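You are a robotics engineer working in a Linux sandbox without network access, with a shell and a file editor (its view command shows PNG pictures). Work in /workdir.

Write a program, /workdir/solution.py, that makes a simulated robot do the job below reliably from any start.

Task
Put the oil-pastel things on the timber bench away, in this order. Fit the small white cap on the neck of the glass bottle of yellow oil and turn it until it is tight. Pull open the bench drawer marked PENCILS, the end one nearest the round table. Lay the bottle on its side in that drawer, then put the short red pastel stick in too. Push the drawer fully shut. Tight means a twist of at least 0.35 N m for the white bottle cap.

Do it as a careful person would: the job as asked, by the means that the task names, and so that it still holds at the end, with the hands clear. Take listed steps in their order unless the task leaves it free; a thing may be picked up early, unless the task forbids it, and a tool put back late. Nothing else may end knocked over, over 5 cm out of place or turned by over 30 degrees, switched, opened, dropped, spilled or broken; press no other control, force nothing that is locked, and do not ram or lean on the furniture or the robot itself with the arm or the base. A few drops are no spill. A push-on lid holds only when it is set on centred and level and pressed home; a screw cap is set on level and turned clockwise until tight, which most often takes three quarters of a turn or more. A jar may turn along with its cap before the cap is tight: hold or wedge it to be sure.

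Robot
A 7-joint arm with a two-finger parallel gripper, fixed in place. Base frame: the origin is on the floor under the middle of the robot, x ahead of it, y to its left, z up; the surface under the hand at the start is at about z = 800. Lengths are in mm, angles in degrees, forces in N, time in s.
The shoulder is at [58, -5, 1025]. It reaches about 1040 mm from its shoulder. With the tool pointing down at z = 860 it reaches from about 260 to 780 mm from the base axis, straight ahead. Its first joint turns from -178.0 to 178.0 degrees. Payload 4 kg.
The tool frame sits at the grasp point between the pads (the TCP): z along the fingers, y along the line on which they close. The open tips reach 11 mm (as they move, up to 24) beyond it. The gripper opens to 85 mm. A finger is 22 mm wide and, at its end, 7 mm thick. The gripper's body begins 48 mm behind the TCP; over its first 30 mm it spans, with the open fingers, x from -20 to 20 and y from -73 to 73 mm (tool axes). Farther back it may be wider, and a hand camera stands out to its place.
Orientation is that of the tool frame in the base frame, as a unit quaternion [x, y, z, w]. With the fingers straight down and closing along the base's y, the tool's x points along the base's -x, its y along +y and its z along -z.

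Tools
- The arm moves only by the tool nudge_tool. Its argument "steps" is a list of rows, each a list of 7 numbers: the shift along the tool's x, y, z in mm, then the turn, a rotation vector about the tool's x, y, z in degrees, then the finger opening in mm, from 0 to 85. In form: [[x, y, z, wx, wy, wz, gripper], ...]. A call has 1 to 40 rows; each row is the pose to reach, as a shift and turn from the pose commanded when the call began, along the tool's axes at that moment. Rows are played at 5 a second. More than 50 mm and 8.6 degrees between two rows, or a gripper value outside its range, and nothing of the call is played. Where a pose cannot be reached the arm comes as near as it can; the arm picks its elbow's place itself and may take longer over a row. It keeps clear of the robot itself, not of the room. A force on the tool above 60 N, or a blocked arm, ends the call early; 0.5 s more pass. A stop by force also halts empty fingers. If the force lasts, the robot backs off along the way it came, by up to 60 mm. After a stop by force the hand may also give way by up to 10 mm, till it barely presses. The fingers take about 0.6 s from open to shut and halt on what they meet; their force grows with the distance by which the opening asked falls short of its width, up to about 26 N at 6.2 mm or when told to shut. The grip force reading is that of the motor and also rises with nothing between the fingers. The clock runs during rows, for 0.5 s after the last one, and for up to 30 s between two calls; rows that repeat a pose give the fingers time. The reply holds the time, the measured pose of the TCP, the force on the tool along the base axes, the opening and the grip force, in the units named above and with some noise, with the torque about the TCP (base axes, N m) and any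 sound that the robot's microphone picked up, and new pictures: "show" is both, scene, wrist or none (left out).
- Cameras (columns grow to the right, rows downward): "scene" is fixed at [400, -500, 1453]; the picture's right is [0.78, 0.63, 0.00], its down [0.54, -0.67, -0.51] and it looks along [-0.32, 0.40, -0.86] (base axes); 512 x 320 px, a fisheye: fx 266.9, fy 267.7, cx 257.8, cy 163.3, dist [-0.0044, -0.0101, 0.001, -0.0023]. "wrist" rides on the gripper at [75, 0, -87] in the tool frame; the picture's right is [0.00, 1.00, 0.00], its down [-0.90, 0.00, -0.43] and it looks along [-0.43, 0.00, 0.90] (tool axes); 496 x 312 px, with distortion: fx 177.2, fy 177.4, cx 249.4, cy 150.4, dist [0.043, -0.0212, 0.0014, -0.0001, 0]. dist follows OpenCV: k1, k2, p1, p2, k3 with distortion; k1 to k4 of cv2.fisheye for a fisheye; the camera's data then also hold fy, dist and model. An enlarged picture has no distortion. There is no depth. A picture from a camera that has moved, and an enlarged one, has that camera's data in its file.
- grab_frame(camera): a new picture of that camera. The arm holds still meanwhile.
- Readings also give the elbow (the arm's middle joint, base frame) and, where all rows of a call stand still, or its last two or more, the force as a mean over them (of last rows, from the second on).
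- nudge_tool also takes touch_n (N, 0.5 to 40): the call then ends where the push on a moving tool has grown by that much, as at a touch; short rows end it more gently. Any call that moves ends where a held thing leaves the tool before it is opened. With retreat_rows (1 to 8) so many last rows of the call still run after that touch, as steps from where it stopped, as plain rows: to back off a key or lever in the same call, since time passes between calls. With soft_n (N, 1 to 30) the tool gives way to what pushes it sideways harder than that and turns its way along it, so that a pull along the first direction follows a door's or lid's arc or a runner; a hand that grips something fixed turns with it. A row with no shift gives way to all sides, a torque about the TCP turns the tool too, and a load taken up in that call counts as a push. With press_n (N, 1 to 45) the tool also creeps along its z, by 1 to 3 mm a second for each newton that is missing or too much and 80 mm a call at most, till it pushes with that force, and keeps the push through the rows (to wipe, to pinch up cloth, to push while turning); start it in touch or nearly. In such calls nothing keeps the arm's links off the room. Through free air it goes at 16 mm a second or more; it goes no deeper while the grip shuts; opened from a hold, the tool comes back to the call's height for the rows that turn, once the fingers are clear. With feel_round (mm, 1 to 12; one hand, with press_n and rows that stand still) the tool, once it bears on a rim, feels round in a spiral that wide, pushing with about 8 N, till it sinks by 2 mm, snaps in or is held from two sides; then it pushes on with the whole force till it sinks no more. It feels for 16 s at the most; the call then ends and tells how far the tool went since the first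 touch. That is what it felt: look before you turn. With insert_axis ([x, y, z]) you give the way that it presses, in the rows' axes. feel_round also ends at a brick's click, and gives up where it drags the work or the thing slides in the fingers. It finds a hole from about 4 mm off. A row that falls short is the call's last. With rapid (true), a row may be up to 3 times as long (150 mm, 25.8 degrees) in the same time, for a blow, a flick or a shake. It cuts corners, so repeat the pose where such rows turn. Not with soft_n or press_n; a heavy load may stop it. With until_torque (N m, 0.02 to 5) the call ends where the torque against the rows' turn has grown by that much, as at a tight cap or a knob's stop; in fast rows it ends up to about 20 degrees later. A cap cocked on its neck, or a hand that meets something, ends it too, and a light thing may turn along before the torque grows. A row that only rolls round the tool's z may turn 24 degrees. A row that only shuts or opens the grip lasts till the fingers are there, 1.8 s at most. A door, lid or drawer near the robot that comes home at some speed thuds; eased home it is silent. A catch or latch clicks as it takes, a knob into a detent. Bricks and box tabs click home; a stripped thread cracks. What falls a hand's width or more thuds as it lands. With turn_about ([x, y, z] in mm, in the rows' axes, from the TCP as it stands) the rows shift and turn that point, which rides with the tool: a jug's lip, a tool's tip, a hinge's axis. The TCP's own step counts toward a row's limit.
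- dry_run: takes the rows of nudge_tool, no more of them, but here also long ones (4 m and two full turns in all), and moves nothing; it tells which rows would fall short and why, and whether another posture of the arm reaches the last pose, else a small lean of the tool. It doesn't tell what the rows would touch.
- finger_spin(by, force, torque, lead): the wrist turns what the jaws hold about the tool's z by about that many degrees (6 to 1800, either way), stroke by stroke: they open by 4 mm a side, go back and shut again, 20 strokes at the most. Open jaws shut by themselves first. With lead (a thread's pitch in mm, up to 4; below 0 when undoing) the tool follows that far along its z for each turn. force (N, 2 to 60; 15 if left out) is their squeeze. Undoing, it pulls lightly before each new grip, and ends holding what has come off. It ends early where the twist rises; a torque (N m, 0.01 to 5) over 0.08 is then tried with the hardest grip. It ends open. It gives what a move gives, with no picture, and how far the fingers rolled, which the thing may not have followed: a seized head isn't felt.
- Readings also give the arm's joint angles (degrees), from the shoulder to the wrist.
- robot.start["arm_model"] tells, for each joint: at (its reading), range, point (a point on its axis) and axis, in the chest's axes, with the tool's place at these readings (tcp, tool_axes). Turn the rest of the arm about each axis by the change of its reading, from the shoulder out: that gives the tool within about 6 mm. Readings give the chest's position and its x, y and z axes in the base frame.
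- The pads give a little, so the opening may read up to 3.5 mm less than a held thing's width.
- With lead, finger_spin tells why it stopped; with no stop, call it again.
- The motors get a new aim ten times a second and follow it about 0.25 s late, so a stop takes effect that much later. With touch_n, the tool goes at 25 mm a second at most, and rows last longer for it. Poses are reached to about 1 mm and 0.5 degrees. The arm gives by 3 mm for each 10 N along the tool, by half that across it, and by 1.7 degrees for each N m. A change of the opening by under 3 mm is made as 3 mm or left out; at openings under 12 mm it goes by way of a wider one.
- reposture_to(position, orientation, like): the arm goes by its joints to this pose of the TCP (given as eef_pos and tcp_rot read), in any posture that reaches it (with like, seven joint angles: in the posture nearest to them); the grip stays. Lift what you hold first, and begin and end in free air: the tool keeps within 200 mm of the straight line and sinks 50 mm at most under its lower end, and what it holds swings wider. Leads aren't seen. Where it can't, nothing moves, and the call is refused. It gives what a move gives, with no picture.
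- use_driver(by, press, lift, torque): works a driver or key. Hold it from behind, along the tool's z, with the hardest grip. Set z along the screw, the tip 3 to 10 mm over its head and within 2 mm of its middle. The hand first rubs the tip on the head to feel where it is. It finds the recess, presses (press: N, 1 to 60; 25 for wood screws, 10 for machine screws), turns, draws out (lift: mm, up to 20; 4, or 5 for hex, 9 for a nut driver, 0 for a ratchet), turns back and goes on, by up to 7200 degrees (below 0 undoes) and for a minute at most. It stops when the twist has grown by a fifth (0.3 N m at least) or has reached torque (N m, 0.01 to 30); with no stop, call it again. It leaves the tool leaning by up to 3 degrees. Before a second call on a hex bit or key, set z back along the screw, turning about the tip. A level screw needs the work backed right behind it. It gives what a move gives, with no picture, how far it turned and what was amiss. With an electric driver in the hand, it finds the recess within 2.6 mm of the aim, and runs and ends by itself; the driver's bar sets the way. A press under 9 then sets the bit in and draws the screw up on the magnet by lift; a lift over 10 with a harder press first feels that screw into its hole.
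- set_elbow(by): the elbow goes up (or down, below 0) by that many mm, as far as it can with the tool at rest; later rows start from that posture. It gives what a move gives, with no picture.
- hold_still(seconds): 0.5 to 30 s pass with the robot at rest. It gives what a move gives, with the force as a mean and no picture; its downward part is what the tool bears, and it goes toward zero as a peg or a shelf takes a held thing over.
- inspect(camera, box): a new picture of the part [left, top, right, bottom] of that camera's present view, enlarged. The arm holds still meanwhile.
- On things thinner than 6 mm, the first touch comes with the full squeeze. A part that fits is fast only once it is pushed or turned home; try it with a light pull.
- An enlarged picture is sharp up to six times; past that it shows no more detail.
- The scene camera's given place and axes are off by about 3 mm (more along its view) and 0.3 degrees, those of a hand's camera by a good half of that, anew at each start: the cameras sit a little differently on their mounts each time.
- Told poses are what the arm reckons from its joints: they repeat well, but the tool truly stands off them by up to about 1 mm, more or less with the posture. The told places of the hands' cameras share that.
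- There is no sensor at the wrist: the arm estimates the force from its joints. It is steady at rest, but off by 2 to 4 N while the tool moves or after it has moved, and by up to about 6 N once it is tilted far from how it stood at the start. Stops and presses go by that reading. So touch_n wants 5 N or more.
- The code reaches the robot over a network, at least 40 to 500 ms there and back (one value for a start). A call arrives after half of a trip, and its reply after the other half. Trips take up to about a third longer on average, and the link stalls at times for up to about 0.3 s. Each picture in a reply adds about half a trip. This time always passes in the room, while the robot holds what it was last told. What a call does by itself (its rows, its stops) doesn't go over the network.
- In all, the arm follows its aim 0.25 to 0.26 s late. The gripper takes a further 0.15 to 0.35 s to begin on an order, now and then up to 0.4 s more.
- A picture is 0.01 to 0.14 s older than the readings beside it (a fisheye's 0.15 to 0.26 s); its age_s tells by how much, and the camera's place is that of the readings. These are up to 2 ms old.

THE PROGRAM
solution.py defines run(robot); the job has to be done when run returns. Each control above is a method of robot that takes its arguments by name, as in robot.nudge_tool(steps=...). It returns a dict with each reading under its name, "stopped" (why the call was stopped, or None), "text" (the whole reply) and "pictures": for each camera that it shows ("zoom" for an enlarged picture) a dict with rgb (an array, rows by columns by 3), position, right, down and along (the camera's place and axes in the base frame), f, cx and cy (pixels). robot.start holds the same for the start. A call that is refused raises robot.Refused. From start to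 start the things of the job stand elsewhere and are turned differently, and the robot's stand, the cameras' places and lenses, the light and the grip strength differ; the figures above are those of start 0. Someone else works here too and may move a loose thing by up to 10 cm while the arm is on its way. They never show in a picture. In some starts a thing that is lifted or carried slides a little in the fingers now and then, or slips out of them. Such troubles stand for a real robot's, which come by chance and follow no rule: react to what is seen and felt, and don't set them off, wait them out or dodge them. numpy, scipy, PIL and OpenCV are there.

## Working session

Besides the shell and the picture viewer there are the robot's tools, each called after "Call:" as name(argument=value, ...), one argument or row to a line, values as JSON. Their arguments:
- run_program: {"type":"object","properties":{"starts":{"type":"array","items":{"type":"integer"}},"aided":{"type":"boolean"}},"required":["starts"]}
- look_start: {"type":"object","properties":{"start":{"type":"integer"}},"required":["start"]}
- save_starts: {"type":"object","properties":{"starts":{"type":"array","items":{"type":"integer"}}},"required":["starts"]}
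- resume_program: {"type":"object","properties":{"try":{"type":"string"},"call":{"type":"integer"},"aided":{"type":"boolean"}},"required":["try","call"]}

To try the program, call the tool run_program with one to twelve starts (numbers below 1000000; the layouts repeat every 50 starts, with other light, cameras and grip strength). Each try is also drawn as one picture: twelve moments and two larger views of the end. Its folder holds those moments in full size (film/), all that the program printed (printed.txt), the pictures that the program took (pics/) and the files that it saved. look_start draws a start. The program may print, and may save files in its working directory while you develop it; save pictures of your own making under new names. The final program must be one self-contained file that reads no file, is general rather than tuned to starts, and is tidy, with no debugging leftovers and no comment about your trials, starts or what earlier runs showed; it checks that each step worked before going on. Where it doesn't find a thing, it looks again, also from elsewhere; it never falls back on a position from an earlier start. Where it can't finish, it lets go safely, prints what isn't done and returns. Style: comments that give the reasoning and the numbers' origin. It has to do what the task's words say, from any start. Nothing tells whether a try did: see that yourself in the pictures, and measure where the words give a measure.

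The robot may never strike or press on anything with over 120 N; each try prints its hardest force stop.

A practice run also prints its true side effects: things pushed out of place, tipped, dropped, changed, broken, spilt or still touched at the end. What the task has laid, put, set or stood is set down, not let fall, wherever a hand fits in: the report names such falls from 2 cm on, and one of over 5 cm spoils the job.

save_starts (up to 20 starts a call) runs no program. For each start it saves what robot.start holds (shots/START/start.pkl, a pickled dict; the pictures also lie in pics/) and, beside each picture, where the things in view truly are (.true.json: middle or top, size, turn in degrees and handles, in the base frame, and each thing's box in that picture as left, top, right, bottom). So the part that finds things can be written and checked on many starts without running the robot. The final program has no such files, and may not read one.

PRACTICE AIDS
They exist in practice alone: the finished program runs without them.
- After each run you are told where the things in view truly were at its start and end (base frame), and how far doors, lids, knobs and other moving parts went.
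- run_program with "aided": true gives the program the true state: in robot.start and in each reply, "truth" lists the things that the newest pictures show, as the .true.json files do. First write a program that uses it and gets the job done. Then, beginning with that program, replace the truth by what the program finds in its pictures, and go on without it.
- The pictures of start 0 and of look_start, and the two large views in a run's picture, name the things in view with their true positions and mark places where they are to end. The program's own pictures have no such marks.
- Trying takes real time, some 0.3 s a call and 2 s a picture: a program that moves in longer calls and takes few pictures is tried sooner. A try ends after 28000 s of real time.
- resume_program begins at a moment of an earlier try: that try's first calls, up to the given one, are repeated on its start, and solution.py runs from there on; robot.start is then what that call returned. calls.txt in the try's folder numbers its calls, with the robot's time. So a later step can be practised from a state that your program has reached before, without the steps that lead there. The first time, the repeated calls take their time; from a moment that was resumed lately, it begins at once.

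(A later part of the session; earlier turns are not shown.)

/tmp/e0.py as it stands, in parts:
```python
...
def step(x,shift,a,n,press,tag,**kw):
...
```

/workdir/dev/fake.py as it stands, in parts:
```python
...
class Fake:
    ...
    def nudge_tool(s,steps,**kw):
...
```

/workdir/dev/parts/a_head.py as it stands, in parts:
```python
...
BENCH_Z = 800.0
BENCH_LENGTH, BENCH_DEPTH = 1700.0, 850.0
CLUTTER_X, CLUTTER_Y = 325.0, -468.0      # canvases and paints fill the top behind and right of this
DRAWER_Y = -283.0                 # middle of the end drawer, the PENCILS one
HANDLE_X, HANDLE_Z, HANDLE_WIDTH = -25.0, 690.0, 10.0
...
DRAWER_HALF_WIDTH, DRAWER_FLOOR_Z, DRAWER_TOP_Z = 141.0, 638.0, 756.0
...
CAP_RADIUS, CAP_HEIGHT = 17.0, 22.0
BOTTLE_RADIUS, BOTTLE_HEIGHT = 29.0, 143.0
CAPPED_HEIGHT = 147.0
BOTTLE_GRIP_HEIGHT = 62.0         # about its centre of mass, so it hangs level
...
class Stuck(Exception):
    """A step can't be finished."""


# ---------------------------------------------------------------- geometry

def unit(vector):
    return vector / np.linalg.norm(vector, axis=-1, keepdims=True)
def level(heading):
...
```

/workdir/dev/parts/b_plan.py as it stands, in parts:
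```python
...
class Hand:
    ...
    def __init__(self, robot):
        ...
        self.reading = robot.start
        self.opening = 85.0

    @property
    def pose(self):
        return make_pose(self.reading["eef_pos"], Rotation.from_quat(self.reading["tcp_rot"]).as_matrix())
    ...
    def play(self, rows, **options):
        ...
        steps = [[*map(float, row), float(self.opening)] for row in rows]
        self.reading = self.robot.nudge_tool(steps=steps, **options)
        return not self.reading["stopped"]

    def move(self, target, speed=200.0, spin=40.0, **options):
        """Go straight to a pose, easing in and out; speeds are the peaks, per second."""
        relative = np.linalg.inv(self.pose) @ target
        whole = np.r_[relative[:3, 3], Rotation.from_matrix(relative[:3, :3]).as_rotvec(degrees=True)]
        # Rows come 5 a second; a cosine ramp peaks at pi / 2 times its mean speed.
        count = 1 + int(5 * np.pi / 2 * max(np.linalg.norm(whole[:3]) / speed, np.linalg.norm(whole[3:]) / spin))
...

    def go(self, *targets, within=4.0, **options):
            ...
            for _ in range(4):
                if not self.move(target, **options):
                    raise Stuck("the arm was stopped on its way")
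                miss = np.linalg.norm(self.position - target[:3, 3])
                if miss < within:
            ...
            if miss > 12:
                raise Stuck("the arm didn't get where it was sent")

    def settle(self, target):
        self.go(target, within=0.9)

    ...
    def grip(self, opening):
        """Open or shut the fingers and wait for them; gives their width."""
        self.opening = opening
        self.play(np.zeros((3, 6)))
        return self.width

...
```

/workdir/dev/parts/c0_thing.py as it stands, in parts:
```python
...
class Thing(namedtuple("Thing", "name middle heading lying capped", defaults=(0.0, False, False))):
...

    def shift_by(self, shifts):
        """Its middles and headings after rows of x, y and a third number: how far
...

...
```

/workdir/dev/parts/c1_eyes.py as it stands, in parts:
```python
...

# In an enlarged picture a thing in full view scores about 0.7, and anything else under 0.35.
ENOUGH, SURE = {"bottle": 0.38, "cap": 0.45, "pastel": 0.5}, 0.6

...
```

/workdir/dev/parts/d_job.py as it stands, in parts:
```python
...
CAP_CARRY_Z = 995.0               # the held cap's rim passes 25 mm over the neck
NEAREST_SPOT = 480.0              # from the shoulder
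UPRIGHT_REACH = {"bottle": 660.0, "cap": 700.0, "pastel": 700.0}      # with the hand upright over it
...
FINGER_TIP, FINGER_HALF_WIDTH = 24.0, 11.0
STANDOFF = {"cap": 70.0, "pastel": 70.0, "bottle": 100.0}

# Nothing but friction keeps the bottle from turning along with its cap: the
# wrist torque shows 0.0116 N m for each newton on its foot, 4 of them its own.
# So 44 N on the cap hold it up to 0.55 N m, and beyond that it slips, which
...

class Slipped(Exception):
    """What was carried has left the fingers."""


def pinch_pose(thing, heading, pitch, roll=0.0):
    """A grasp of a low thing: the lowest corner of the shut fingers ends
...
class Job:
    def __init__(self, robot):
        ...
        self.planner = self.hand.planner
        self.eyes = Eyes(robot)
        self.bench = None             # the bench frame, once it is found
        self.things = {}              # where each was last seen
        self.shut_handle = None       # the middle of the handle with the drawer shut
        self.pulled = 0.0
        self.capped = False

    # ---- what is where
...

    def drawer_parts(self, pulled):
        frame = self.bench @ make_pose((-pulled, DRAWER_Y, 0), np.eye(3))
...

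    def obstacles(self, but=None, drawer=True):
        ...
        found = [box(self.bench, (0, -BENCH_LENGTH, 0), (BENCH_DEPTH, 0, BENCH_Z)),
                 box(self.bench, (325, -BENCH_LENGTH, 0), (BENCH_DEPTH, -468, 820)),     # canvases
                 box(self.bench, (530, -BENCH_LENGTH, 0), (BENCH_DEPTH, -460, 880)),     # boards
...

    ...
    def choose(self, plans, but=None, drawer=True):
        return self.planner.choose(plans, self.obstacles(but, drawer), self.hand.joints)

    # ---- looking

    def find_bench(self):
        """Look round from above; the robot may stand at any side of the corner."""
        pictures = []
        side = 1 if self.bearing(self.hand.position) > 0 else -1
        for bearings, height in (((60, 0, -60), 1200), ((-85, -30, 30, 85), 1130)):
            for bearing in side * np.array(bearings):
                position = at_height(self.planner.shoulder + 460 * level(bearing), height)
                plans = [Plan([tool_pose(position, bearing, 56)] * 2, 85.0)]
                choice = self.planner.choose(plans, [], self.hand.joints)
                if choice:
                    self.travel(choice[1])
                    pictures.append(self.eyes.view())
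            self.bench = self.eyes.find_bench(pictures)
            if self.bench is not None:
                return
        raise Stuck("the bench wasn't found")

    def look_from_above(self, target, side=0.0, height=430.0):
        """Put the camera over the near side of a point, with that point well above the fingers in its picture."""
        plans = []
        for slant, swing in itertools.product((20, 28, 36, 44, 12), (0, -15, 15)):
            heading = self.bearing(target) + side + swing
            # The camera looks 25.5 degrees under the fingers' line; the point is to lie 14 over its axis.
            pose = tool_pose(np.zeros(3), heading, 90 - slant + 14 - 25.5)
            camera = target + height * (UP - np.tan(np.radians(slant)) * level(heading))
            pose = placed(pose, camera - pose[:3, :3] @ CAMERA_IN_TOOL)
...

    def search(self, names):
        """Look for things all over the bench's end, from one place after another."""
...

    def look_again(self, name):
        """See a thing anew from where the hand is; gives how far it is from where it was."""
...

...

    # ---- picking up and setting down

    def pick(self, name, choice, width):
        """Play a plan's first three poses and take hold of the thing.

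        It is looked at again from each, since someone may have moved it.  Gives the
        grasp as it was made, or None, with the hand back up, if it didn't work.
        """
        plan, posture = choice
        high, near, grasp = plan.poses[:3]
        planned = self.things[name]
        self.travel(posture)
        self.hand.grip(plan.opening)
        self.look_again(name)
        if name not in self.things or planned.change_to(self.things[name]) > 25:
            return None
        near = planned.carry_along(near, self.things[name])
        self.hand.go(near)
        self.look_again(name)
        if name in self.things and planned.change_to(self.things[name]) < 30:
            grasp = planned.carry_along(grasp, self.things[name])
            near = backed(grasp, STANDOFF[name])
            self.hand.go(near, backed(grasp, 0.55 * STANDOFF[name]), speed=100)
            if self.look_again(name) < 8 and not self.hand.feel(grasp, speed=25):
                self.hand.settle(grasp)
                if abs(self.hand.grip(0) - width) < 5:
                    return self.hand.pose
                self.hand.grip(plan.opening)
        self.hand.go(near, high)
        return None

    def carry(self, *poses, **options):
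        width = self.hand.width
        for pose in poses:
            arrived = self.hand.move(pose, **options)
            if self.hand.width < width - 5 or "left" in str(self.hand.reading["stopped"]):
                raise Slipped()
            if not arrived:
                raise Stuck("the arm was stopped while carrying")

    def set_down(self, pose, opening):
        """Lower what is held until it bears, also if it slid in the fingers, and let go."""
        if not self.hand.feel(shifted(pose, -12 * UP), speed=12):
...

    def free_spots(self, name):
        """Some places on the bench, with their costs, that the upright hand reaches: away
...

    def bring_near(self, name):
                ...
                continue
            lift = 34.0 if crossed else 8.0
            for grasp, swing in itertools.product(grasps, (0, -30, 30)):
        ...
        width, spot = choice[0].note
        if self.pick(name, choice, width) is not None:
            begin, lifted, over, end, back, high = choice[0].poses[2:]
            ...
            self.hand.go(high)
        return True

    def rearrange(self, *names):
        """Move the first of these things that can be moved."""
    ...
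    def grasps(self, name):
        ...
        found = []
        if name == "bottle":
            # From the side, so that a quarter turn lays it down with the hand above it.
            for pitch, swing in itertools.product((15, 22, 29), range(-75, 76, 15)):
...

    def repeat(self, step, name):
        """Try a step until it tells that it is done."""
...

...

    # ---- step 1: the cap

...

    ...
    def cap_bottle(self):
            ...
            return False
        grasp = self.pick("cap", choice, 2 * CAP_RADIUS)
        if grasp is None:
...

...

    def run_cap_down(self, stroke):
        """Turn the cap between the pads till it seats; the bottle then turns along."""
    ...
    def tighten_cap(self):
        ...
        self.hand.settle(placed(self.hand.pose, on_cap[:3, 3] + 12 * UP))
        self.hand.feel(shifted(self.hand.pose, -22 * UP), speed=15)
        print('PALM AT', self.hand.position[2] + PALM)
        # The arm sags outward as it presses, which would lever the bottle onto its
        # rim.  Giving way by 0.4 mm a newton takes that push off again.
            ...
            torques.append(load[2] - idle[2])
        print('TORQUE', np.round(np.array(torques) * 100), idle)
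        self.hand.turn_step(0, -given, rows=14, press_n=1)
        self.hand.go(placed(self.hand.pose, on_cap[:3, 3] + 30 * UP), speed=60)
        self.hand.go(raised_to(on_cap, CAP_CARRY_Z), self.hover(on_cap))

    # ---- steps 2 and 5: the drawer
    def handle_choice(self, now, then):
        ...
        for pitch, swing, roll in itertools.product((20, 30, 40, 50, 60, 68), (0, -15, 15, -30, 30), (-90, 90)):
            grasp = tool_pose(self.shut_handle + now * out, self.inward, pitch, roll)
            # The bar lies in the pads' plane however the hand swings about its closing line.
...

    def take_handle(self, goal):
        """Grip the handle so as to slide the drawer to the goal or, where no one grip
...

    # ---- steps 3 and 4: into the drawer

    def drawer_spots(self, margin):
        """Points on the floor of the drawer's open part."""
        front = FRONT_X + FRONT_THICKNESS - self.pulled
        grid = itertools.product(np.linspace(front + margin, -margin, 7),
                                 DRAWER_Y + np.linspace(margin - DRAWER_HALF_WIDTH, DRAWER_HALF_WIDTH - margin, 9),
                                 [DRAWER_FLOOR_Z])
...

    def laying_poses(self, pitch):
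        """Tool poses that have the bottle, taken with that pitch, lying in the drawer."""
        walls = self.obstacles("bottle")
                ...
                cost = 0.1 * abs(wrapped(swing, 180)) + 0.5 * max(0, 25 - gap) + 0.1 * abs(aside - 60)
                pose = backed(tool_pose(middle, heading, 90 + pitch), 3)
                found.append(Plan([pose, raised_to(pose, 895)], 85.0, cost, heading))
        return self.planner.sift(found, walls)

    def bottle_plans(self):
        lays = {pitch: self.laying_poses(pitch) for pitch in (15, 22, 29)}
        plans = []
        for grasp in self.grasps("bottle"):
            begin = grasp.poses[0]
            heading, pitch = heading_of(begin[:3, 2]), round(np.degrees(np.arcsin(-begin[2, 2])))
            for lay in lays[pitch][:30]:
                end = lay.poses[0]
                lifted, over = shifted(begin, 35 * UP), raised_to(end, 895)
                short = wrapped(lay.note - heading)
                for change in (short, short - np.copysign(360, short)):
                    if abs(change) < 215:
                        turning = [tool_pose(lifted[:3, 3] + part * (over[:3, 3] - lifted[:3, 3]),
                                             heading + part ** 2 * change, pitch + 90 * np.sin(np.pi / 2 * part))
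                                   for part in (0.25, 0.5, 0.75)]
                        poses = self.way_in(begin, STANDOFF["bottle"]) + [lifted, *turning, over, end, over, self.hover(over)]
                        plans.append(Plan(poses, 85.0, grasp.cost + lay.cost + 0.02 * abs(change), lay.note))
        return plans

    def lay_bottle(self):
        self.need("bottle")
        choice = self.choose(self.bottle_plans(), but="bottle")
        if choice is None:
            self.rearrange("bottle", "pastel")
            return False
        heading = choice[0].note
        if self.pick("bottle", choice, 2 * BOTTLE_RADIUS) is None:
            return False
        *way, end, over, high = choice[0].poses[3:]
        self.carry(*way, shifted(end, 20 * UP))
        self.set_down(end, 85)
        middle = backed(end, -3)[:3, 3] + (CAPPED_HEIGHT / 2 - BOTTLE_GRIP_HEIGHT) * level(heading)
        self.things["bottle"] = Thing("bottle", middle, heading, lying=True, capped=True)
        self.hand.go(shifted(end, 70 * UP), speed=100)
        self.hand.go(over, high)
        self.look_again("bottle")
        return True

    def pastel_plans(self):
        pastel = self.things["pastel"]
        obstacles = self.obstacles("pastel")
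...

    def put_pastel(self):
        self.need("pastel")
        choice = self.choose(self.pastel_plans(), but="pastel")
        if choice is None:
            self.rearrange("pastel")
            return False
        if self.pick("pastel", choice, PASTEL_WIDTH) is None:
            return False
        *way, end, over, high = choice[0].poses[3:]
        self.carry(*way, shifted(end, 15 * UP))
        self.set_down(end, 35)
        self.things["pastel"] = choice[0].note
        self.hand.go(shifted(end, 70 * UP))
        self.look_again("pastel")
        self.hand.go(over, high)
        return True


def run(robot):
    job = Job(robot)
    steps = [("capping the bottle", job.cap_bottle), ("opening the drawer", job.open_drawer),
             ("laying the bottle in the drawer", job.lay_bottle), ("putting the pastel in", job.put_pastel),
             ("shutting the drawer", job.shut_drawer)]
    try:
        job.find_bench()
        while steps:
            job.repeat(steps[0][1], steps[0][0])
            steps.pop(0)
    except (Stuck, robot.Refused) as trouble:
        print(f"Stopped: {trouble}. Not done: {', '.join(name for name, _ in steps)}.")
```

```bash
cd /workdir/dev/parts; python - <<'E'
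def sub(s,a,b,n=1):
    assert s.count(a)>=1,a
    assert n==0 or s.count(a)==n,(a,s.count(a))
    return s.replace(a,b)
def between(s,a,b,new):
    i=s.index(a); j=s.index(b,i) if b else len(s); return s[:i]+new+s[j:]

s=open('c1_eyes.py').read()
s=sub(s,'''# In an enlarged picture a thing in full view scores about 0.7, and anything else under 0.35.
ENOUGH, SURE = {"bottle": 0.38, "cap": 0.45, "pastel": 0.5}, 0.6''','''# In an enlarged picture a thing in full view scores about 0.7, and other things 0.2 to 0.4.
# The bottle scores less where the gap in its label faces the camera.
ENOUGH, SURE = {"bottle": 0.38, "cap": 0.5, "pastel": 0.5}, 0.6''')
open('c1_eyes.py','w').write(s)

s=open('c0_thing.py').read()
s=sub(s,'''    def shift_by(self''','''    def resting_on(self, floor):
        return self._replace(middle=self.middle + (floor - self.floor) * UP)

    def shift_by(self''')
open('c0_thing.py','w').write(s)

s=open('a_head.py').read()
s=sub(s,'''    """A step can't be finished."""
''','''    """A step can't be finished."""


class Slipped(Exception):
    """What was carried has left the fingers, or turned in them."""
''')
open('a_head.py','w').write(s)

s=open('b_plan.py').read()
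s=sub(s,'''        self.opening = 85.0

''','''        self.opening = 85.0
        self.trail = []               # while something is carried: the poses since it was taken

''')
s=sub(s,'''        self.reading = self.robot.nudge_tool(steps=steps, **options)
''','''        width = self.width
        self.reading = self.robot.nudge_tool(steps=steps, **options)
        if self.trail and (self.width < width - 5 or "left the tool" in str(self.reading["stopped"])):
            raise Slipped()
''')
s=sub(s,'''        relative = np.linalg.inv(self.pose) @ target
        whole = np.r_[relative[:3, 3], Rotation.from_matrix(relative[:3, :3]).as_rotvec(degrees=True)]
''','''        whole = self.row_to(target)
''',2)
s=sub(s,'''    def move(self, target''','''    def row_to(self, target):
        relative = np.linalg.inv(self.pose) @ target
        return np.r_[relative[:3, 3], Rotation.from_matrix(relative[:3, :3]).as_rotvec(degrees=True)]

    def move(self, target''')
s=sub(s,'''                if not self.move(target, **options):
                    raise Stuck("the arm was stopped on its way")
                miss =''','''                # An arm that sags under a new load may pass for blocked, so it goes on once more, by touch.
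                if not self.move(target, **options) and not self.move(target, 60, touch_n=15):
                    raise Stuck("the arm was stopped on its way")
                miss =''')
s=sub(s,'''                raise Stuck("the arm didn't get where it was sent")
''','''                raise Stuck("the arm didn't get where it was sent")
            if self.trail:
                self.trail.append(target)
''')
s=sub(s,'''        self.opening = opening
        self.play''','''        self.opening, self.trail = opening, []
        self.play''')
open('b_plan.py','w').write(s)

s=open('d_job.py').read()
s=sub(s,'''class Slipped(Exception):
    """What was carried has left the fingers."""


''','')
s=sub(s,"self.eyes = Eyes(robot)","self.eyes = Eyes(self.hand)")
s=sub(s,'''        self.shut_handle = None       # the middle of the handle with the drawer shut
        self.pulled = 0.0
        self.capped = False
''','''        self.pulled = 0.0             # how far the drawer is out
        self.capped = False
        self.setbacks = 0             # tries at the present step that didn't work
        self.random = np.random.default_rng(0)
''')
s=sub(s,'''box(self.bench, (325, -BENCH_LENGTH, 0), (BENCH_DEPTH, -468, 820)),     # canvases''','''box(self.bench, (CLUTTER_X, -BENCH_LENGTH, 0), (BENCH_DEPTH, CLUTTER_Y, 820)),      # canvases''')
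s=sub(s,'''    def drawer_parts(self''','''    def handle(self, pulled):
        return to_base(self.bench, (HANDLE_X - pulled, DRAWER_Y, HANDLE_Z))

    def drawer_parts(self''')
s=sub(s,'''        return self.planner.choose(plans, self.obstacles(but, drawer), self.hand.joints)
''','''        """The more setbacks there were, the less it keeps to the same plan."""
        plans = [plan._replace(cost=plan.cost + self.random.uniform(0, 5 * self.setbacks)) for plan in plans]
        return self.planner.choose(plans, self.obstacles(but, drawer), self.hand.joints)

    def repeat(self, step):
        """Try a step until it tells that it is done."""
        self.setbacks = 0
        for _ in range(12):
            try:
                if step():
                    return
            except Slipped:
                self.let_go()
        raise Stuck("a step kept going wrong")
''')
s=between(s,'    def find_bench(self)','    def look_from_above','''    def find_bench(self):
        """Look round from above, since the robot may stand at any side of the corner;
        then check the edges from over the top, where nothing but the ground lies beyond them."""
        views = []
        side = 1 if self.bearing(self.hand.position) > 0 else -1
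        for bearings, height in (((60, 0, -60), 1200), ((-90, -30, 30, 90), 1280), ((120, 45, -45, -120), 1130)):
            for bearing in side * np.array(bearings):
                position = at_height(self.planner.shoulder + 460 * level(bearing), height)
                choice = self.planner.choose([Plan([tool_pose(position, bearing, 56)] * 2, 85.0)], [], self.hand.joints)
                if choice:
                    self.travel(choice[1])
                    views.append(self.eyes.view())
            self.bench = rough_bench(views)
            if self.bench is not None:
                self.bench, _ = fit_bench(views, self.bench)
                for x, y, swing in VIEWPOINTS[0], VIEWPOINTS[3]:
                    if self.look_from_above(to_base(self.bench, (x, y, BENCH_Z)), swing):
                        bench, score = fit_bench([self.eyes.view()], self.bench)
                        if score > 0.45:          # true edges score 0.6 to 0.8
                            self.bench = bench
                            return
            self.bench = None
        raise Stuck("the bench wasn't found")

''')
s=sub(s,"side=0.0, height=430.0","side, height=480.0")
s=between(s,'    def search(self','    def look_again','''    def guesses(self, name):
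        """How and where a thing may lie.  One that slipped may have fallen over, or into the drawer."""
        usual = Thing(name, np.zeros(3), lying=name == "pastel", capped=self.capped)
        top = to_base(self.bench, [(x, y, BENCH_Z) for x in range(4, 640, 4) for y in range(-800, -3, 4)
                                   if x < CLUTTER_X + 20 or y > CLUTTER_Y - 20])
        found = [(usual.resting_on(BENCH_Z), top)]
        if self.pulled > 0:
            lying = usual._replace(lying=True)
            found.append((lying.resting_on(DRAWER_FLOOR_Z), self.drawer_spots(lying.radius, 60)))
            if not usual.lying:
                found.append((lying.resting_on(BENCH_Z), top[::3]))
        return found

    def need(self, *names):
        """Search for those of the things whose place isn't known: from one
        viewpoint after another, first in whole pictures, then part by part."""
        viewpoints = VIEWPOINTS[:1] + [(-self.pulled / 2, DRAWER_Y, 0)] * (self.pulled > 0) + VIEWPOINTS[1:]
        for enlarged, (x, y, side) in itertools.product((False, True), viewpoints):
            target = to_base(self.bench, (x, y, BENCH_Z))
            if set(names) - set(self.things) and self.look_from_above(target, side):
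                for centre in disc(target, 150, 150) if enlarged else [target]:
                    view = self.eyes.zoom(centre, 250) if enlarged else self.eyes.view()
                    for name in sorted(set(names) - set(self.things)):
                        thing = self.eyes.find(view, self.guesses(name))
                        if thing:
                            self.things[name] = thing
        if set(names) - set(self.things):
            raise Stuck("not found: " + ", ".join(sorted(set(names) - set(self.things))))

''')
s=between(s,'    def look_again','    # ---- picking up','''    def look_again(self, name, supposed):
        """See a thing anew from where the hand is; gives how far it is from where it was supposed."""
        seen = self.eyes.find_again(self.things.pop(name))
        if seen is None:
            return np.inf
        self.things[name] = seen
        return supposed.change_to(seen)

''')
s=between(s,'    def pick(self','    def free_spots','''    def pick(self, name, choice, width):
        """Play a plan's first three poses and take hold of the thing.

        It is looked at again on the way, since someone may have moved it.  Gives it
        as it lay, or None, with the hand back up, if that didn't work.  From then on
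        its place counts as unknown, so that it is searched for should it slip.
        """
        plan, posture = choice
        high, near, grasp = plan.poses[:3]
        planned = self.things[name]
        self.travel(posture)
        self.hand.grip(plan.opening)
        if self.look_again(name, planned) > 25:
            self.setbacks += name not in self.things
            return None
        near = planned.carry_along(near, self.things[name])
        self.hand.go(near)
        if self.look_again(name, planned) < 30:
            grasp = planned.carry_along(grasp, self.things[name])
            near = backed(grasp, STANDOFF[name])
            self.hand.go(near, backed(grasp, 0.55 * STANDOFF[name]), speed=100)
            if self.look_again(name, self.things[name]) < 8 and not self.hand.feel(grasp, speed=25):
                self.hand.settle(grasp)
                if abs(self.hand.grip(0) - width) < 5:
                    self.hand.trail = [self.hand.pose]
                    return self.things.pop(name)
                self.hand.grip(plan.opening)
        self.hand.go(near, high)
        self.setbacks += 1
        return None

    def set_down(self, pose, opening):
        """Lower what is held until it bears, also if it slid in the fingers, and let go.
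        A touch that comes early may be a flicker of the force reading, and is tried again."""
        for _ in range(2):
            if not self.hand.feel(shifted(pose, -12 * UP), speed=12):
                raise Stuck("nothing was felt under the held thing")
            if self.hand.position[2] < pose[2, 3] + 5:
                break
        self.hand.grip(opening)

    def let_go(self):
        """Take what is still carried back the way it came and set it down; then clear off."""
        opening = min(85, self.hand.width + 26)
        if self.hand.trail and self.hand.width > 5:
            taken, *way = self.hand.trail
            self.hand.go(*way[::-1], speed=120)
            self.set_down(taken, opening)
        self.hand.grip(opening)
        self.hand.go(*self.way_out(self.hand.pose, 40)[1:], speed=120)

''')
s=sub(s,"lift = 34.0 if crossed else 8.0","lift = 36.0 if crossed else 14.0")
s=between(s,'        if self.pick(name, choice, width) is not None:','        return True\n\n    def rearrange','''        if self.pick(name, choice, width):
            begin, lifted, over, end, back, high = choice[0].poses[2:]
            self.hand.go(raised_to(self.hand.pose, lifted[2, 3]), speed=60)
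            self.hand.go(over, speed=110, spin=25)
            self.set_down(end, choice[0].opening)
            self.things[name] = thing._replace(middle=at_height(spot, thing.middle[2]),
                                               heading=thing.heading + heading_of(end[:3, 1]) - heading_of(begin[:3, 1]))
            self.hand.go(back, speed=120)
            self.hand.go(high)
''')
s=sub(s,'''        if name == "bottle":
            # From the side''','''        if name == "bottle" and thing.lying:
            middle = thing.middle + (BOTTLE_GRIP_HEIGHT - thing.length / 2) * level(thing.heading)
            for lean in (0, 15, -15, 29, -29, 45, -45):
                pose = backed(tool_pose(middle, thing.heading, 90 + lean), 3)
                found.append(Plan([pose], 85.0, 0.1 * abs(lean), 2 * BOTTLE_RADIUS))
        elif name == "bottle":
            # From the side''')
s=between(s,'    def repeat(self, step, name)','    # ---- step 1','')
s=between(s,'        grasp = self.pick("cap"','    def run_cap_down','''        cap = self.pick("cap", choice, 2 * CAP_RADIUS)
        if not cap:
            return False
        held = to_local(self.hand.pose, cap.middle)
        self.hand.go(*choice[0].poses[3:6])
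        if self.look_again("bottle", self.things["bottle"]) > 25 or not self.set_cap_on(held):
            self.let_go()
            self.things["cap"] = cap
            self.setbacks += 1
            return False
        self.run_cap_down(choice[0].note)
        if not any(self.tighten_cap() >= TIGHT for _ in range(4)):
            raise Stuck("the cap didn't get tight")
        self.capped = True
        self.things["bottle"] = self.things["bottle"]._replace(capped=True)
        self.hand.go(raised_to(self.hand.pose, CAP_CARRY_Z), self.hover(self.hand.pose))
        return True

    def set_cap_on(self, held):
        """Lower the cap, which is held at that point of the tool frame, onto the neck; tells
        whether it went on.  Where it lands on the rim it is lifted and tried at the likeliest
        place that is left: sliding it about would tip the bottle."""
        upright = tool_pose(np.zeros(3), heading_of(self.hand.pose[:3, 0]), 90)
        bottle = self.things["bottle"]
        above = at_height(bottle.middle, BENCH_Z + BOTTLE_HEIGHT + CAP_HEIGHT / 2 + 12)
        self.hand.go(placed(upright, above - upright[:3, :3] @ held))
        places = disc(np.zeros(3), 6, 0.5)
        fits = 1 / (1 + np.exp(4 * (np.linalg.norm(places[:, None] - places, axis=-1) - NECK_PLAY)))
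        chance = (1 + np.sum(places ** 2, axis=1) / 4) ** -2.5
        for _ in range(10):
            cap, mouth = self.eyes.cap_and_neck(Thing("cap", to_base(self.hand.pose, held)), bottle)
            if cap is None or mouth is None:
                break
            held = to_local(self.hand.pose, cap)
            on_rim = mouth + CAP_HEIGHT / 2 * UP - upright[:3, :3] @ held
            aim = placed(upright, on_rim + places[np.argmax(fits @ chance)])
            self.hand.settle(shifted(aim, 5 * UP))
            touched = self.hand.feel(shifted(aim, -24 * UP), speed=12)
            landed = self.hand.position - on_rim
            if touched and landed[2] < -9:        # it sinks by 15 mm onto the thread
                self.hand.trail = []
                return True
            chance *= 1 - 0.9 * fits[np.argmin(np.linalg.norm(places - at_height(landed, 0), axis=1))]
            self.hand.go(raised_to(self.hand.pose, on_rim[2] + 9))
        return False

''')
s=sub(s,'''        self.hand.feel(shifted(self.hand.pose, -22 * UP), speed=15)
        print('PALM AT', self.hand.position[2] + PALM)
''','''        if not self.hand.feel(shifted(self.hand.pose, -22 * UP), speed=15):
            raise Stuck("the cap wasn't felt on the bottle")
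''')
s=sub(s,"        print('TORQUE', np.round(np.array(torques) * 100), idle)\n","")
s=sub(s,"        self.hand.go(raised_to(on_cap, CAP_CARRY_Z), self.hover(on_cap))\n","        return np.mean(torques[-5:])\n")
s=sub(s,"tool_pose(self.shut_handle + now * out, self.inward","tool_pose(self.handle(now), self.inward")
s=between(s,'    def take_handle','    # ---- steps 3 and 4','''    def see_handle(self):
        """Gives the handle's place, or None.  While the drawer is untouched this near
        look corrects the bench frame; later it tells how far the drawer is out."""
        seen = self.eyes.find_handle(self.bench, self.handle(self.pulled))
        if seen is not None and self.pulled == 0:
            self.bench = shifted(self.bench, at_height(seen - self.handle(0), 0))
        elif seen is not None:
            self.pulled = (self.handle(0) - seen) @ self.bench[:3, 0]
        return seen

    def take_handle(self, goal):
        """Grip the handle so as to slide the drawer to the goal or, where no one grip
        does for all the way, to halfway.  Gives that opening, or None if it didn't work."""
        choice = self.handle_choice(self.pulled, goal)
        if choice is None and abs(self.pulled - HALFWAY) > 30:
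            choice = self.handle_choice(self.pulled, HALFWAY)
        if choice is None:
            raise Stuck("the drawer's handle is out of reach")
        plan, posture = choice
        high, near, grasp = plan.poses[:3]
        expected = self.handle(self.pulled)
        self.travel(posture)
        self.hand.opening = HANDLE_OPENING
        self.hand.go(near)
        seen = self.see_handle()
        if seen is not None and apart(seen, expected) < 30:
            grasp = shifted(grasp, seen - expected)
            self.hand.go(backed(grasp, 40))
            if not self.hand.feel(grasp, speed=25) and abs(self.hand.grip(0) - HANDLE_WIDTH) < 5:
                return plan.note
            self.hand.grip(HANDLE_OPENING)
        self.hand.go(near, high)
        self.setbacks += 1
        return None

    def slide_drawer(self, goal):
        """Slide the drawer toward an opening, and look where it ends; tells whether it came up against a stop."""
        stop = self.take_handle(goal)
        if stop is None:
            return False
        inward, begin = self.bench[:3, 0], self.hand.pose
        end = shifted(begin, (self.pulled - stop) * inward)
        # The hand gives way to the runners.  The last bit home is eased, until the stop is felt.
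        self.hand.move(end if stop > 0 else shifted(end, -15 * inward), speed=100, soft_n=10)
        home = stop == 0 and self.hand.feel(shifted(end, 12 * inward), force=12, speed=12)
        self.pulled += (begin[:3, 3] - self.hand.position) @ inward
        self.hand.grip(HANDLE_OPENING)
        _, near, high = self.way_out(self.hand.pose, 60)
        self.hand.go(near)
        self.see_handle()
        self.hand.go(high)
        return home

    def open_drawer(self):
        pull = self.longest_pull()
        self.slide_drawer(pull)
        return self.pulled > pull - 15

    def shut_drawer(self):
        # Two looks at the handle from different sides may differ by some 6 mm.
        return self.slide_drawer(0.0) and self.pulled < 8

''')
s=sub(s,'''    def drawer_spots(self, margin):''','''    def drawer_spots(self, margin, count=7):''')
s=sub(s,"-margin, 7),","-margin, count),")
s=sub(s,"DRAWER_HALF_WIDTH - margin, 9),","DRAWER_HALF_WIDTH - margin, count + 2),")
s=sub(s,'''    def laying_poses(self, pitch):
        """Tool poses that have the bottle, taken with that pitch, lying in the drawer."""''','''    def laying_poses(self, lean):
        """Tool poses that have the bottle lying in the drawer, if the fingers lean that much toward its foot."""''')
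s=sub(s,"heading, 90 + pitch), 3)\n                found.append(Plan([pose, raised_to(pose, 895)]","heading, 90 + lean), 3)\n                found.append(Plan([pose, raised_to(pose, BOTTLE_CARRY_Z)]")
s=between(s,'    def bottle_plans','    def pastel_plans','''    def bottle_plans(self):
        plans, lays = [], {}
        for grasp in self.grasps("bottle"):
            begin = grasp.poses[0]
            heading = heading_of(begin[:3, 1]) + 90
            pitch = round(np.degrees(np.arctan2(-begin[2, 2], begin[:3, 2] @ level(heading))))
            tip = 0 if self.things["bottle"].lying else 90
            if pitch not in lays:
                lays[pitch] = self.laying_poses(pitch + tip - 90)[:30]
            for lay in lays[pitch]:
                end, over = lay.poses
                lifted = raised_to(begin, BOTTLE_CARRY_Z)
                short = wrapped(lay.note - heading)
                for change in (short, short - np.copysign(360, short)):
                    if abs(change) < 215:
                        turning = [tool_pose(lifted[:3, 3] + part * (over[:3, 3] - lifted[:3, 3]),
                                             heading + part ** 2 * change, pitch + tip * np.sin(np.pi / 2 * part))
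                                   for part in (0.25, 0.5, 0.75)]
                        poses = self.way_in(begin, STANDOFF["bottle"]) + [lifted, *turning, over, end, over, self.hover(over)]
                        plans.append(Plan(poses, 85.0, grasp.cost + lay.cost + 0.02 * abs(change), lay.note))
        return plans

    def lay_bottle(self):
        """It is in once it has borne on the drawer's floor, still held at its full width."""
        self.need("bottle")
        if not self.things["bottle"].on_top:
            return True
        choice = self.choose(self.bottle_plans(), but="bottle")
        if choice is None:
            self.rearrange("bottle", "pastel")
            return False
        if not self.pick("bottle", choice, 2 * BOTTLE_RADIUS):
            return False
        *way, end, over, high = choice[0].poses[3:]
        self.hand.go(*way, shifted(end, 20 * UP), within=8)
        self.set_down(end, 85)
        heading = choice[0].note
        middle = backed(end, -3)[:3, 3] + (CAPPED_HEIGHT / 2 - BOTTLE_GRIP_HEIGHT) * level(heading)
        laid = Thing("bottle", middle, heading, lying=True, capped=True)
        self.hand.go(shifted(end, 110 * UP), speed=100)
        # It may roll a little, and the pastel is to go beside it.
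        self.things["bottle"] = self.eyes.find_again(laid) or laid
        self.hand.go(over, high)
        return True

''')
s=between(s,'    def put_pastel',None,'''    def put_pastel(self):
        self.need("pastel")
        if not self.things["pastel"].on_top:
            return True
        choice = self.choose(self.pastel_plans(), but="pastel")
        if choice is None:
            self.rearrange("pastel")
            return False
        if not self.pick("pastel", choice, PASTEL_WIDTH):
            return False
        *way, end, over, high = choice[0].poses[3:]
        self.hand.go(*way, shifted(end, 15 * UP))
        self.set_down(end, 35)
        self.hand.go(shifted(end, 70 * UP))
        self.things["pastel"] = choice[0].note
        seen = self.look_again("pastel", choice[0].note) < 60
        self.hand.go(over, high)
        return seen


def run(robot):
    job = Job(robot)
    steps = [("capping the bottle", job.cap_bottle), ("opening the drawer", job.open_drawer),
             ("laying the bottle in the drawer", job.lay_bottle), ("putting the pastel in", job.put_pastel),
             ("shutting the drawer", job.shut_drawer)]
    try:
        job.find_bench()
        while steps:
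            job.repeat(steps[0][1])
            steps.pop(0)
    except (Stuck, robot.Refused) as trouble:
        print(f"Stopped: {trouble}. Not done: {', '.join(name for name, _ in steps)}.")
        try:
            job.let_go()
        except (Stuck, Slipped, robot.Refused):
            print("The hand couldn't be taken clear.")
''')
s=sub(s,'''NEAREST_SPOT = 480.0''','''BOTTLE_CARRY_Z = 896.0            # its foot swings 30 mm over the bench as it is tipped
NEAREST_SPOT = 480.0''')
s=sub(s,'''STANDOFF = {"cap": 70.0, "pastel": 70.0, "bottle": 100.0}
''','''STANDOFF = {"cap": 70.0, "pastel": 70.0, "bottle": 100.0}
# Points of the bench frame to look at, and from how far round to the side.
VIEWPOINTS = [(250, -280, 0), (420, -230, 25), (160, -480, -25), (130, -130, -40), (300, -300, 50)]
''')
open('d_job.py','w').write(s)
E
cat > y_log.py <<'E'


# ================= DEV: logging
import sys, builtins, pickle, traceback
_f = open('log.txt', 'w')
def print(*a):
    builtins.print(*a, file=_f, flush=True)
    if str(a[0]).startswith(('Stopped', '!!', 'The hand')): builtins.print(*a)
JOB = [None]; TRUTH = {}; NPIC = [0]
NAMES = {"bottle": "linseed oil bottle", "cap": "white bottle cap", "pastel": "dark red pastel"}
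class Log:
    def __init__(s, r): s.r = r; s.start = r.start; s.Refused = r.Refused; s.n = 0; s.d0 = 0
    def __getattr__(s, name):
        def call(**kw):
            st = []; f = sys._getframe(1)
            while f and f.f_code.co_name not in ('repeat', 'run', '_run'): st.append(f.f_code.co_name); f = f.f_back
            try: o = getattr(s.r, name)(**kw)
            except s.Refused as e: print('REFUSED', name, e); raise
            s.n += 1
            where = '<'.join(x for x in st if x not in ('play', 'move', '<genexpr>', 'logged'))
            if 'eef_pos' in o:
                extra = [p for p in o['text'].split('\n') if p.split(':')[0] not in ('time', 'eef_pos', 'tcp_rot', 'force', 'moment', 'grip_width', 'grasp_force', 'joint angles', 'elbow', 'chest position', 'chest axes', "joints allow a turn about the tool's z of", 'truth')]
                print(s.n, f"t{o['time']:.0f}", where, 'p', o['eef_pos'], 'F', o['force'], 'M', o['moment'], 'w', o['grip_width'], o['grasp_force'], 'j', [round(j) for j in o['joint angles']], '|'.join(extra)[:400])
                if o['stopped'] and 'touch_n' not in kw: print('!! stop', s.n, where, o['stopped'])
            else:
                TRUTH.update({k['name']: k for k in o.get('truth') or []})
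                j = JOB[0]; pic = dict(*o['pictures'].values()); pic['rgb'] = cv2.imencode('.jpg', pic['rgb'], [cv2.IMWRITE_JPEG_QUALITY, 97])[1]
                pickle.dump(dict(pic=pic, truth=dict(TRUTH), pose=j.hand.pose, width=j.hand.width, pulled=j.pulled, capped=j.capped, bench=j.bench, things={k: tuple(t) for k, t in j.things.items()}),
                            open(f'v{s.n:03d}_{[x for x in st if x != "logged"][1]}.pkl', 'wb'))
                print(s.n, 'PIC', where)
            return o
        return call
def _wrap(owner, name, show):
    inner = owner[name] if isinstance(owner, dict) else getattr(owner, name)
    def logged(*a, **k):
        r = inner(*a, **k); show(r, *a); return r
    if isinstance(owner, dict): owner[name] = logged
    else: setattr(owner, name, logged)
def _err(t):
    k = TRUTH.get(NAMES[t.name]); return '' if k is None else f"err {(t.middle - k['centre'])[:2]} tilt {k.get('tilt')}"
_wrap(Eyes, 'close_look', lambda r, s, t: print('  LOOK', t.name, r[0].middle, round(float(r[0].heading)), 'lying' * r[0].lying, f'score {r[1]:.2f} change {t.change_to(r[0]):.1f}', _err(r[0])))
_wrap(Eyes, 'find_again', lambda r, s, t: (r is None or t.change_to(r) > 15) and print('!! again', t.name, t.middle, None if r is None else r.middle))
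_wrap(Eyes, 'cap_and_neck', lambda r, s, c, b: print('  CAPNECK', r, 'from', c.middle, b.middle, [TRUTH.get(NAMES[n], {}).get('centre') for n in ('cap', 'bottle')]))
_wrap(Eyes, 'find_handle', lambda r, s, b, e: print('  HANDLE' if r is not None else '!! no handle', None if r is None else (r - e) @ b[:3, :3], JOB[0].pulled))
_wrap(globals(), 'fit_bench', lambda r, v, b: print('  BENCH', r[0][:2, 3], round(heading_of(r[0][:3, 0]), 1), round(r[1], 2)))
_wrap(Job, 'tighten_cap', lambda r, s: print('  TORQUE' if r >= TIGHT else '!! torque', round(r, 2)))
_wrap(Job, 'let_go', lambda r, s: print('!! let go', s.hand.robot.n))
_wrap(Job, 'pick', lambda r, s, n, c, w: r is None and print('!! pick failed', n, s.hand.robot.n))
_wrap(Job, 'set_cap_on', lambda r, s, h: r or print('!! cap not on', s.hand.robot.n))
_Job = Job
class Job(_Job):
    def __init__(s, r): JOB[0] = s; _Job.__init__(s, r)
_run = run
def run(robot):
    np.set_printoptions(precision=1, suppress=True)
    _run(Log(robot))
E
cd ..; cat > build.sh <<'E'
#!/bin/bash
cd /workdir/dev/parts
case $1 in
 dev) cat a_head.py b_plan.py c0_thing.py c1_eyes.py d_job.py y_log.py > /workdir/solution.py;;
 final) cat a_head.py b_plan.py c0_thing.py c1_eyes.py d_job.py > /workdir/solution.py;;
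esac
python -m py_compile /workdir/solution.py; wc -l /workdir/solution.py
E
./build.sh dev; python -m pyflakes /workdir/solution.py 2>&1 | head; grep -n "carry(\|shut_handle\|self.search" parts/d_job.py; df -h /workdir | tail -1; du -sh /workdir/runs
```

```text
1558 /workdir/solution.py
python3.13: No module named pyflakes
/dev/vda        252G  2.3G   79G   3% /
783M	/workdir/runs
```

Call:
run_program(
  starts=[126,127],
  aided=true,
)

```text
start 126: the program crashed; ended at 228 s after 111 calls; force stops 0; side effects: none; picture: runs/026_start126/film.png
truly, at the start (base frame, mm): linseed oil bottle middle [716.0, -35.0, 871.0], turned -16.0 degrees; pencils drawer middle [682.0, -304.0, 670.0], slid to 0.0 (shut 0.0, open 340.0); dark red pastel middle [766.0, -361.0, 806.0], turned -139.0 degrees
truly, at the end (base frame, mm): linseed oil bottle middle [570.0, -295.0, 871.0], turned -84.0 degrees; pencils drawer middle [491.0, -113.0, 670.0], slid to 269.8 (shut 0.0, open 340.0); pencils drawer tray top [493.0, -115.0, 638.0], turned -135.0 degrees; dark red pastel middle [766.0, -361.0, 806.0], turned -139.0 degrees
truly, parts that move: pencils drawer slides from 0 (shut) to 340 (open) mm: 0 at the start, 0 to 269.8 on the way, 269.8 at the end; rags drawer slides from 0 (shut) to 340 (open) mm: 0 at the start, 0 to 0 on the way, 0 at the end
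Traceback (most recent call last):
  File "solution.py", line 1558, in run
    _run(Log(robot))
    ~~~~^^^^^^^^^^^^
  File "solution.py", line 1495, in run
    job.repeat(steps[0][1])
    ~~~~~~~~~~^^^^^^^^^^^^^
  File "solution.py", line 940, in repeat
    if step():
       ~~~~^^
  File "solution.py", line 1425, in lay_bottle
    self.need("bottle")
    ~~~~~~~~~^^^^^^^^^^
  File "solution.py", line 1003, in need
    viewpoints = VIEWPOINTS[:1] + [(-self.pulled / 2, DRAWER_Y, 0)] * (self.pulled > 0) + VIEWPOINTS[1:]
                                  ~~~~~~~~~~~~~~~~~~~~~~~~~~~~~~~~~~^~~~~~~~~~~~~~~~~~~
TypeError: can't multiply sequence by non-int of type 'numpy.bool'

start 127: the program crashed; ended at 224 s after 117 calls; force stops 0; side effects: none; picture: runs/026_start127/film.png
truly, at the start (base frame, mm): linseed oil bottle middle [507.0, -675.0, 871.0], turned -134.0 degrees; pencils drawer middle [317.0, -597.0, 670.0], slid to 0.0 (shut 0.0, open 340.0); dark red pastel middle [237.0, -636.0, 806.0], turned -118.0 degrees
truly, at the end (base frame, mm): linseed oil bottle middle [331.0, -515.0, 871.0], turned 137.0 degrees; pencils drawer middle [317.0, -340.0, 670.0], slid to 257.3 (shut 0.0, open 340.0); pencils drawer tray top [317.0, -343.0, 638.0], turned 180.0 degrees; dark red pastel middle [237.0, -636.0, 806.0], turned -118.0 degrees
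truly, parts that move: pencils drawer slides from 0 (shut) to 340 (open) mm: 0 at the start, 0 to 257.3 on the way, 257.3 at the end; rags drawer slides from 0 (shut) to 340 (open) mm: 0 at the start, 0 to 0 on the way, 0 at the end
!! torque 0.34
Traceback (most recent call last):
  File "solution.py", line 1558, in run
    _run(Log(robot))
    ~~~~^^^^^^^^^^^^
  File "solution.py", line 1495, in run
    job.repeat(steps[0][1])
    ~~~~~~~~~~^^^^^^^^^^^^^
  File "solution.py", line 940, in repeat
    if step():
       ~~~~^^
  File "solution.py", line 1425, in lay_bottle
    self.need("bottle")
    ~~~~~~~~~^^^^^^^^^^
  File "solution.py", line 1003, in need
    viewpoints = VIEWPOINTS[:1] + [(-self.pulled / 2, DRAWER_Y, 0)] * (self.pulled > 0) + VIEWPOINTS[1:]
                                  ~~~~~~~~~~~~~~~~~~~~~~~~~~~~~~~~~~^~~~~~~~~~~~~~~~~~~
TypeError: can't multiply sequence by non-int of type 'numpy.bool'
```

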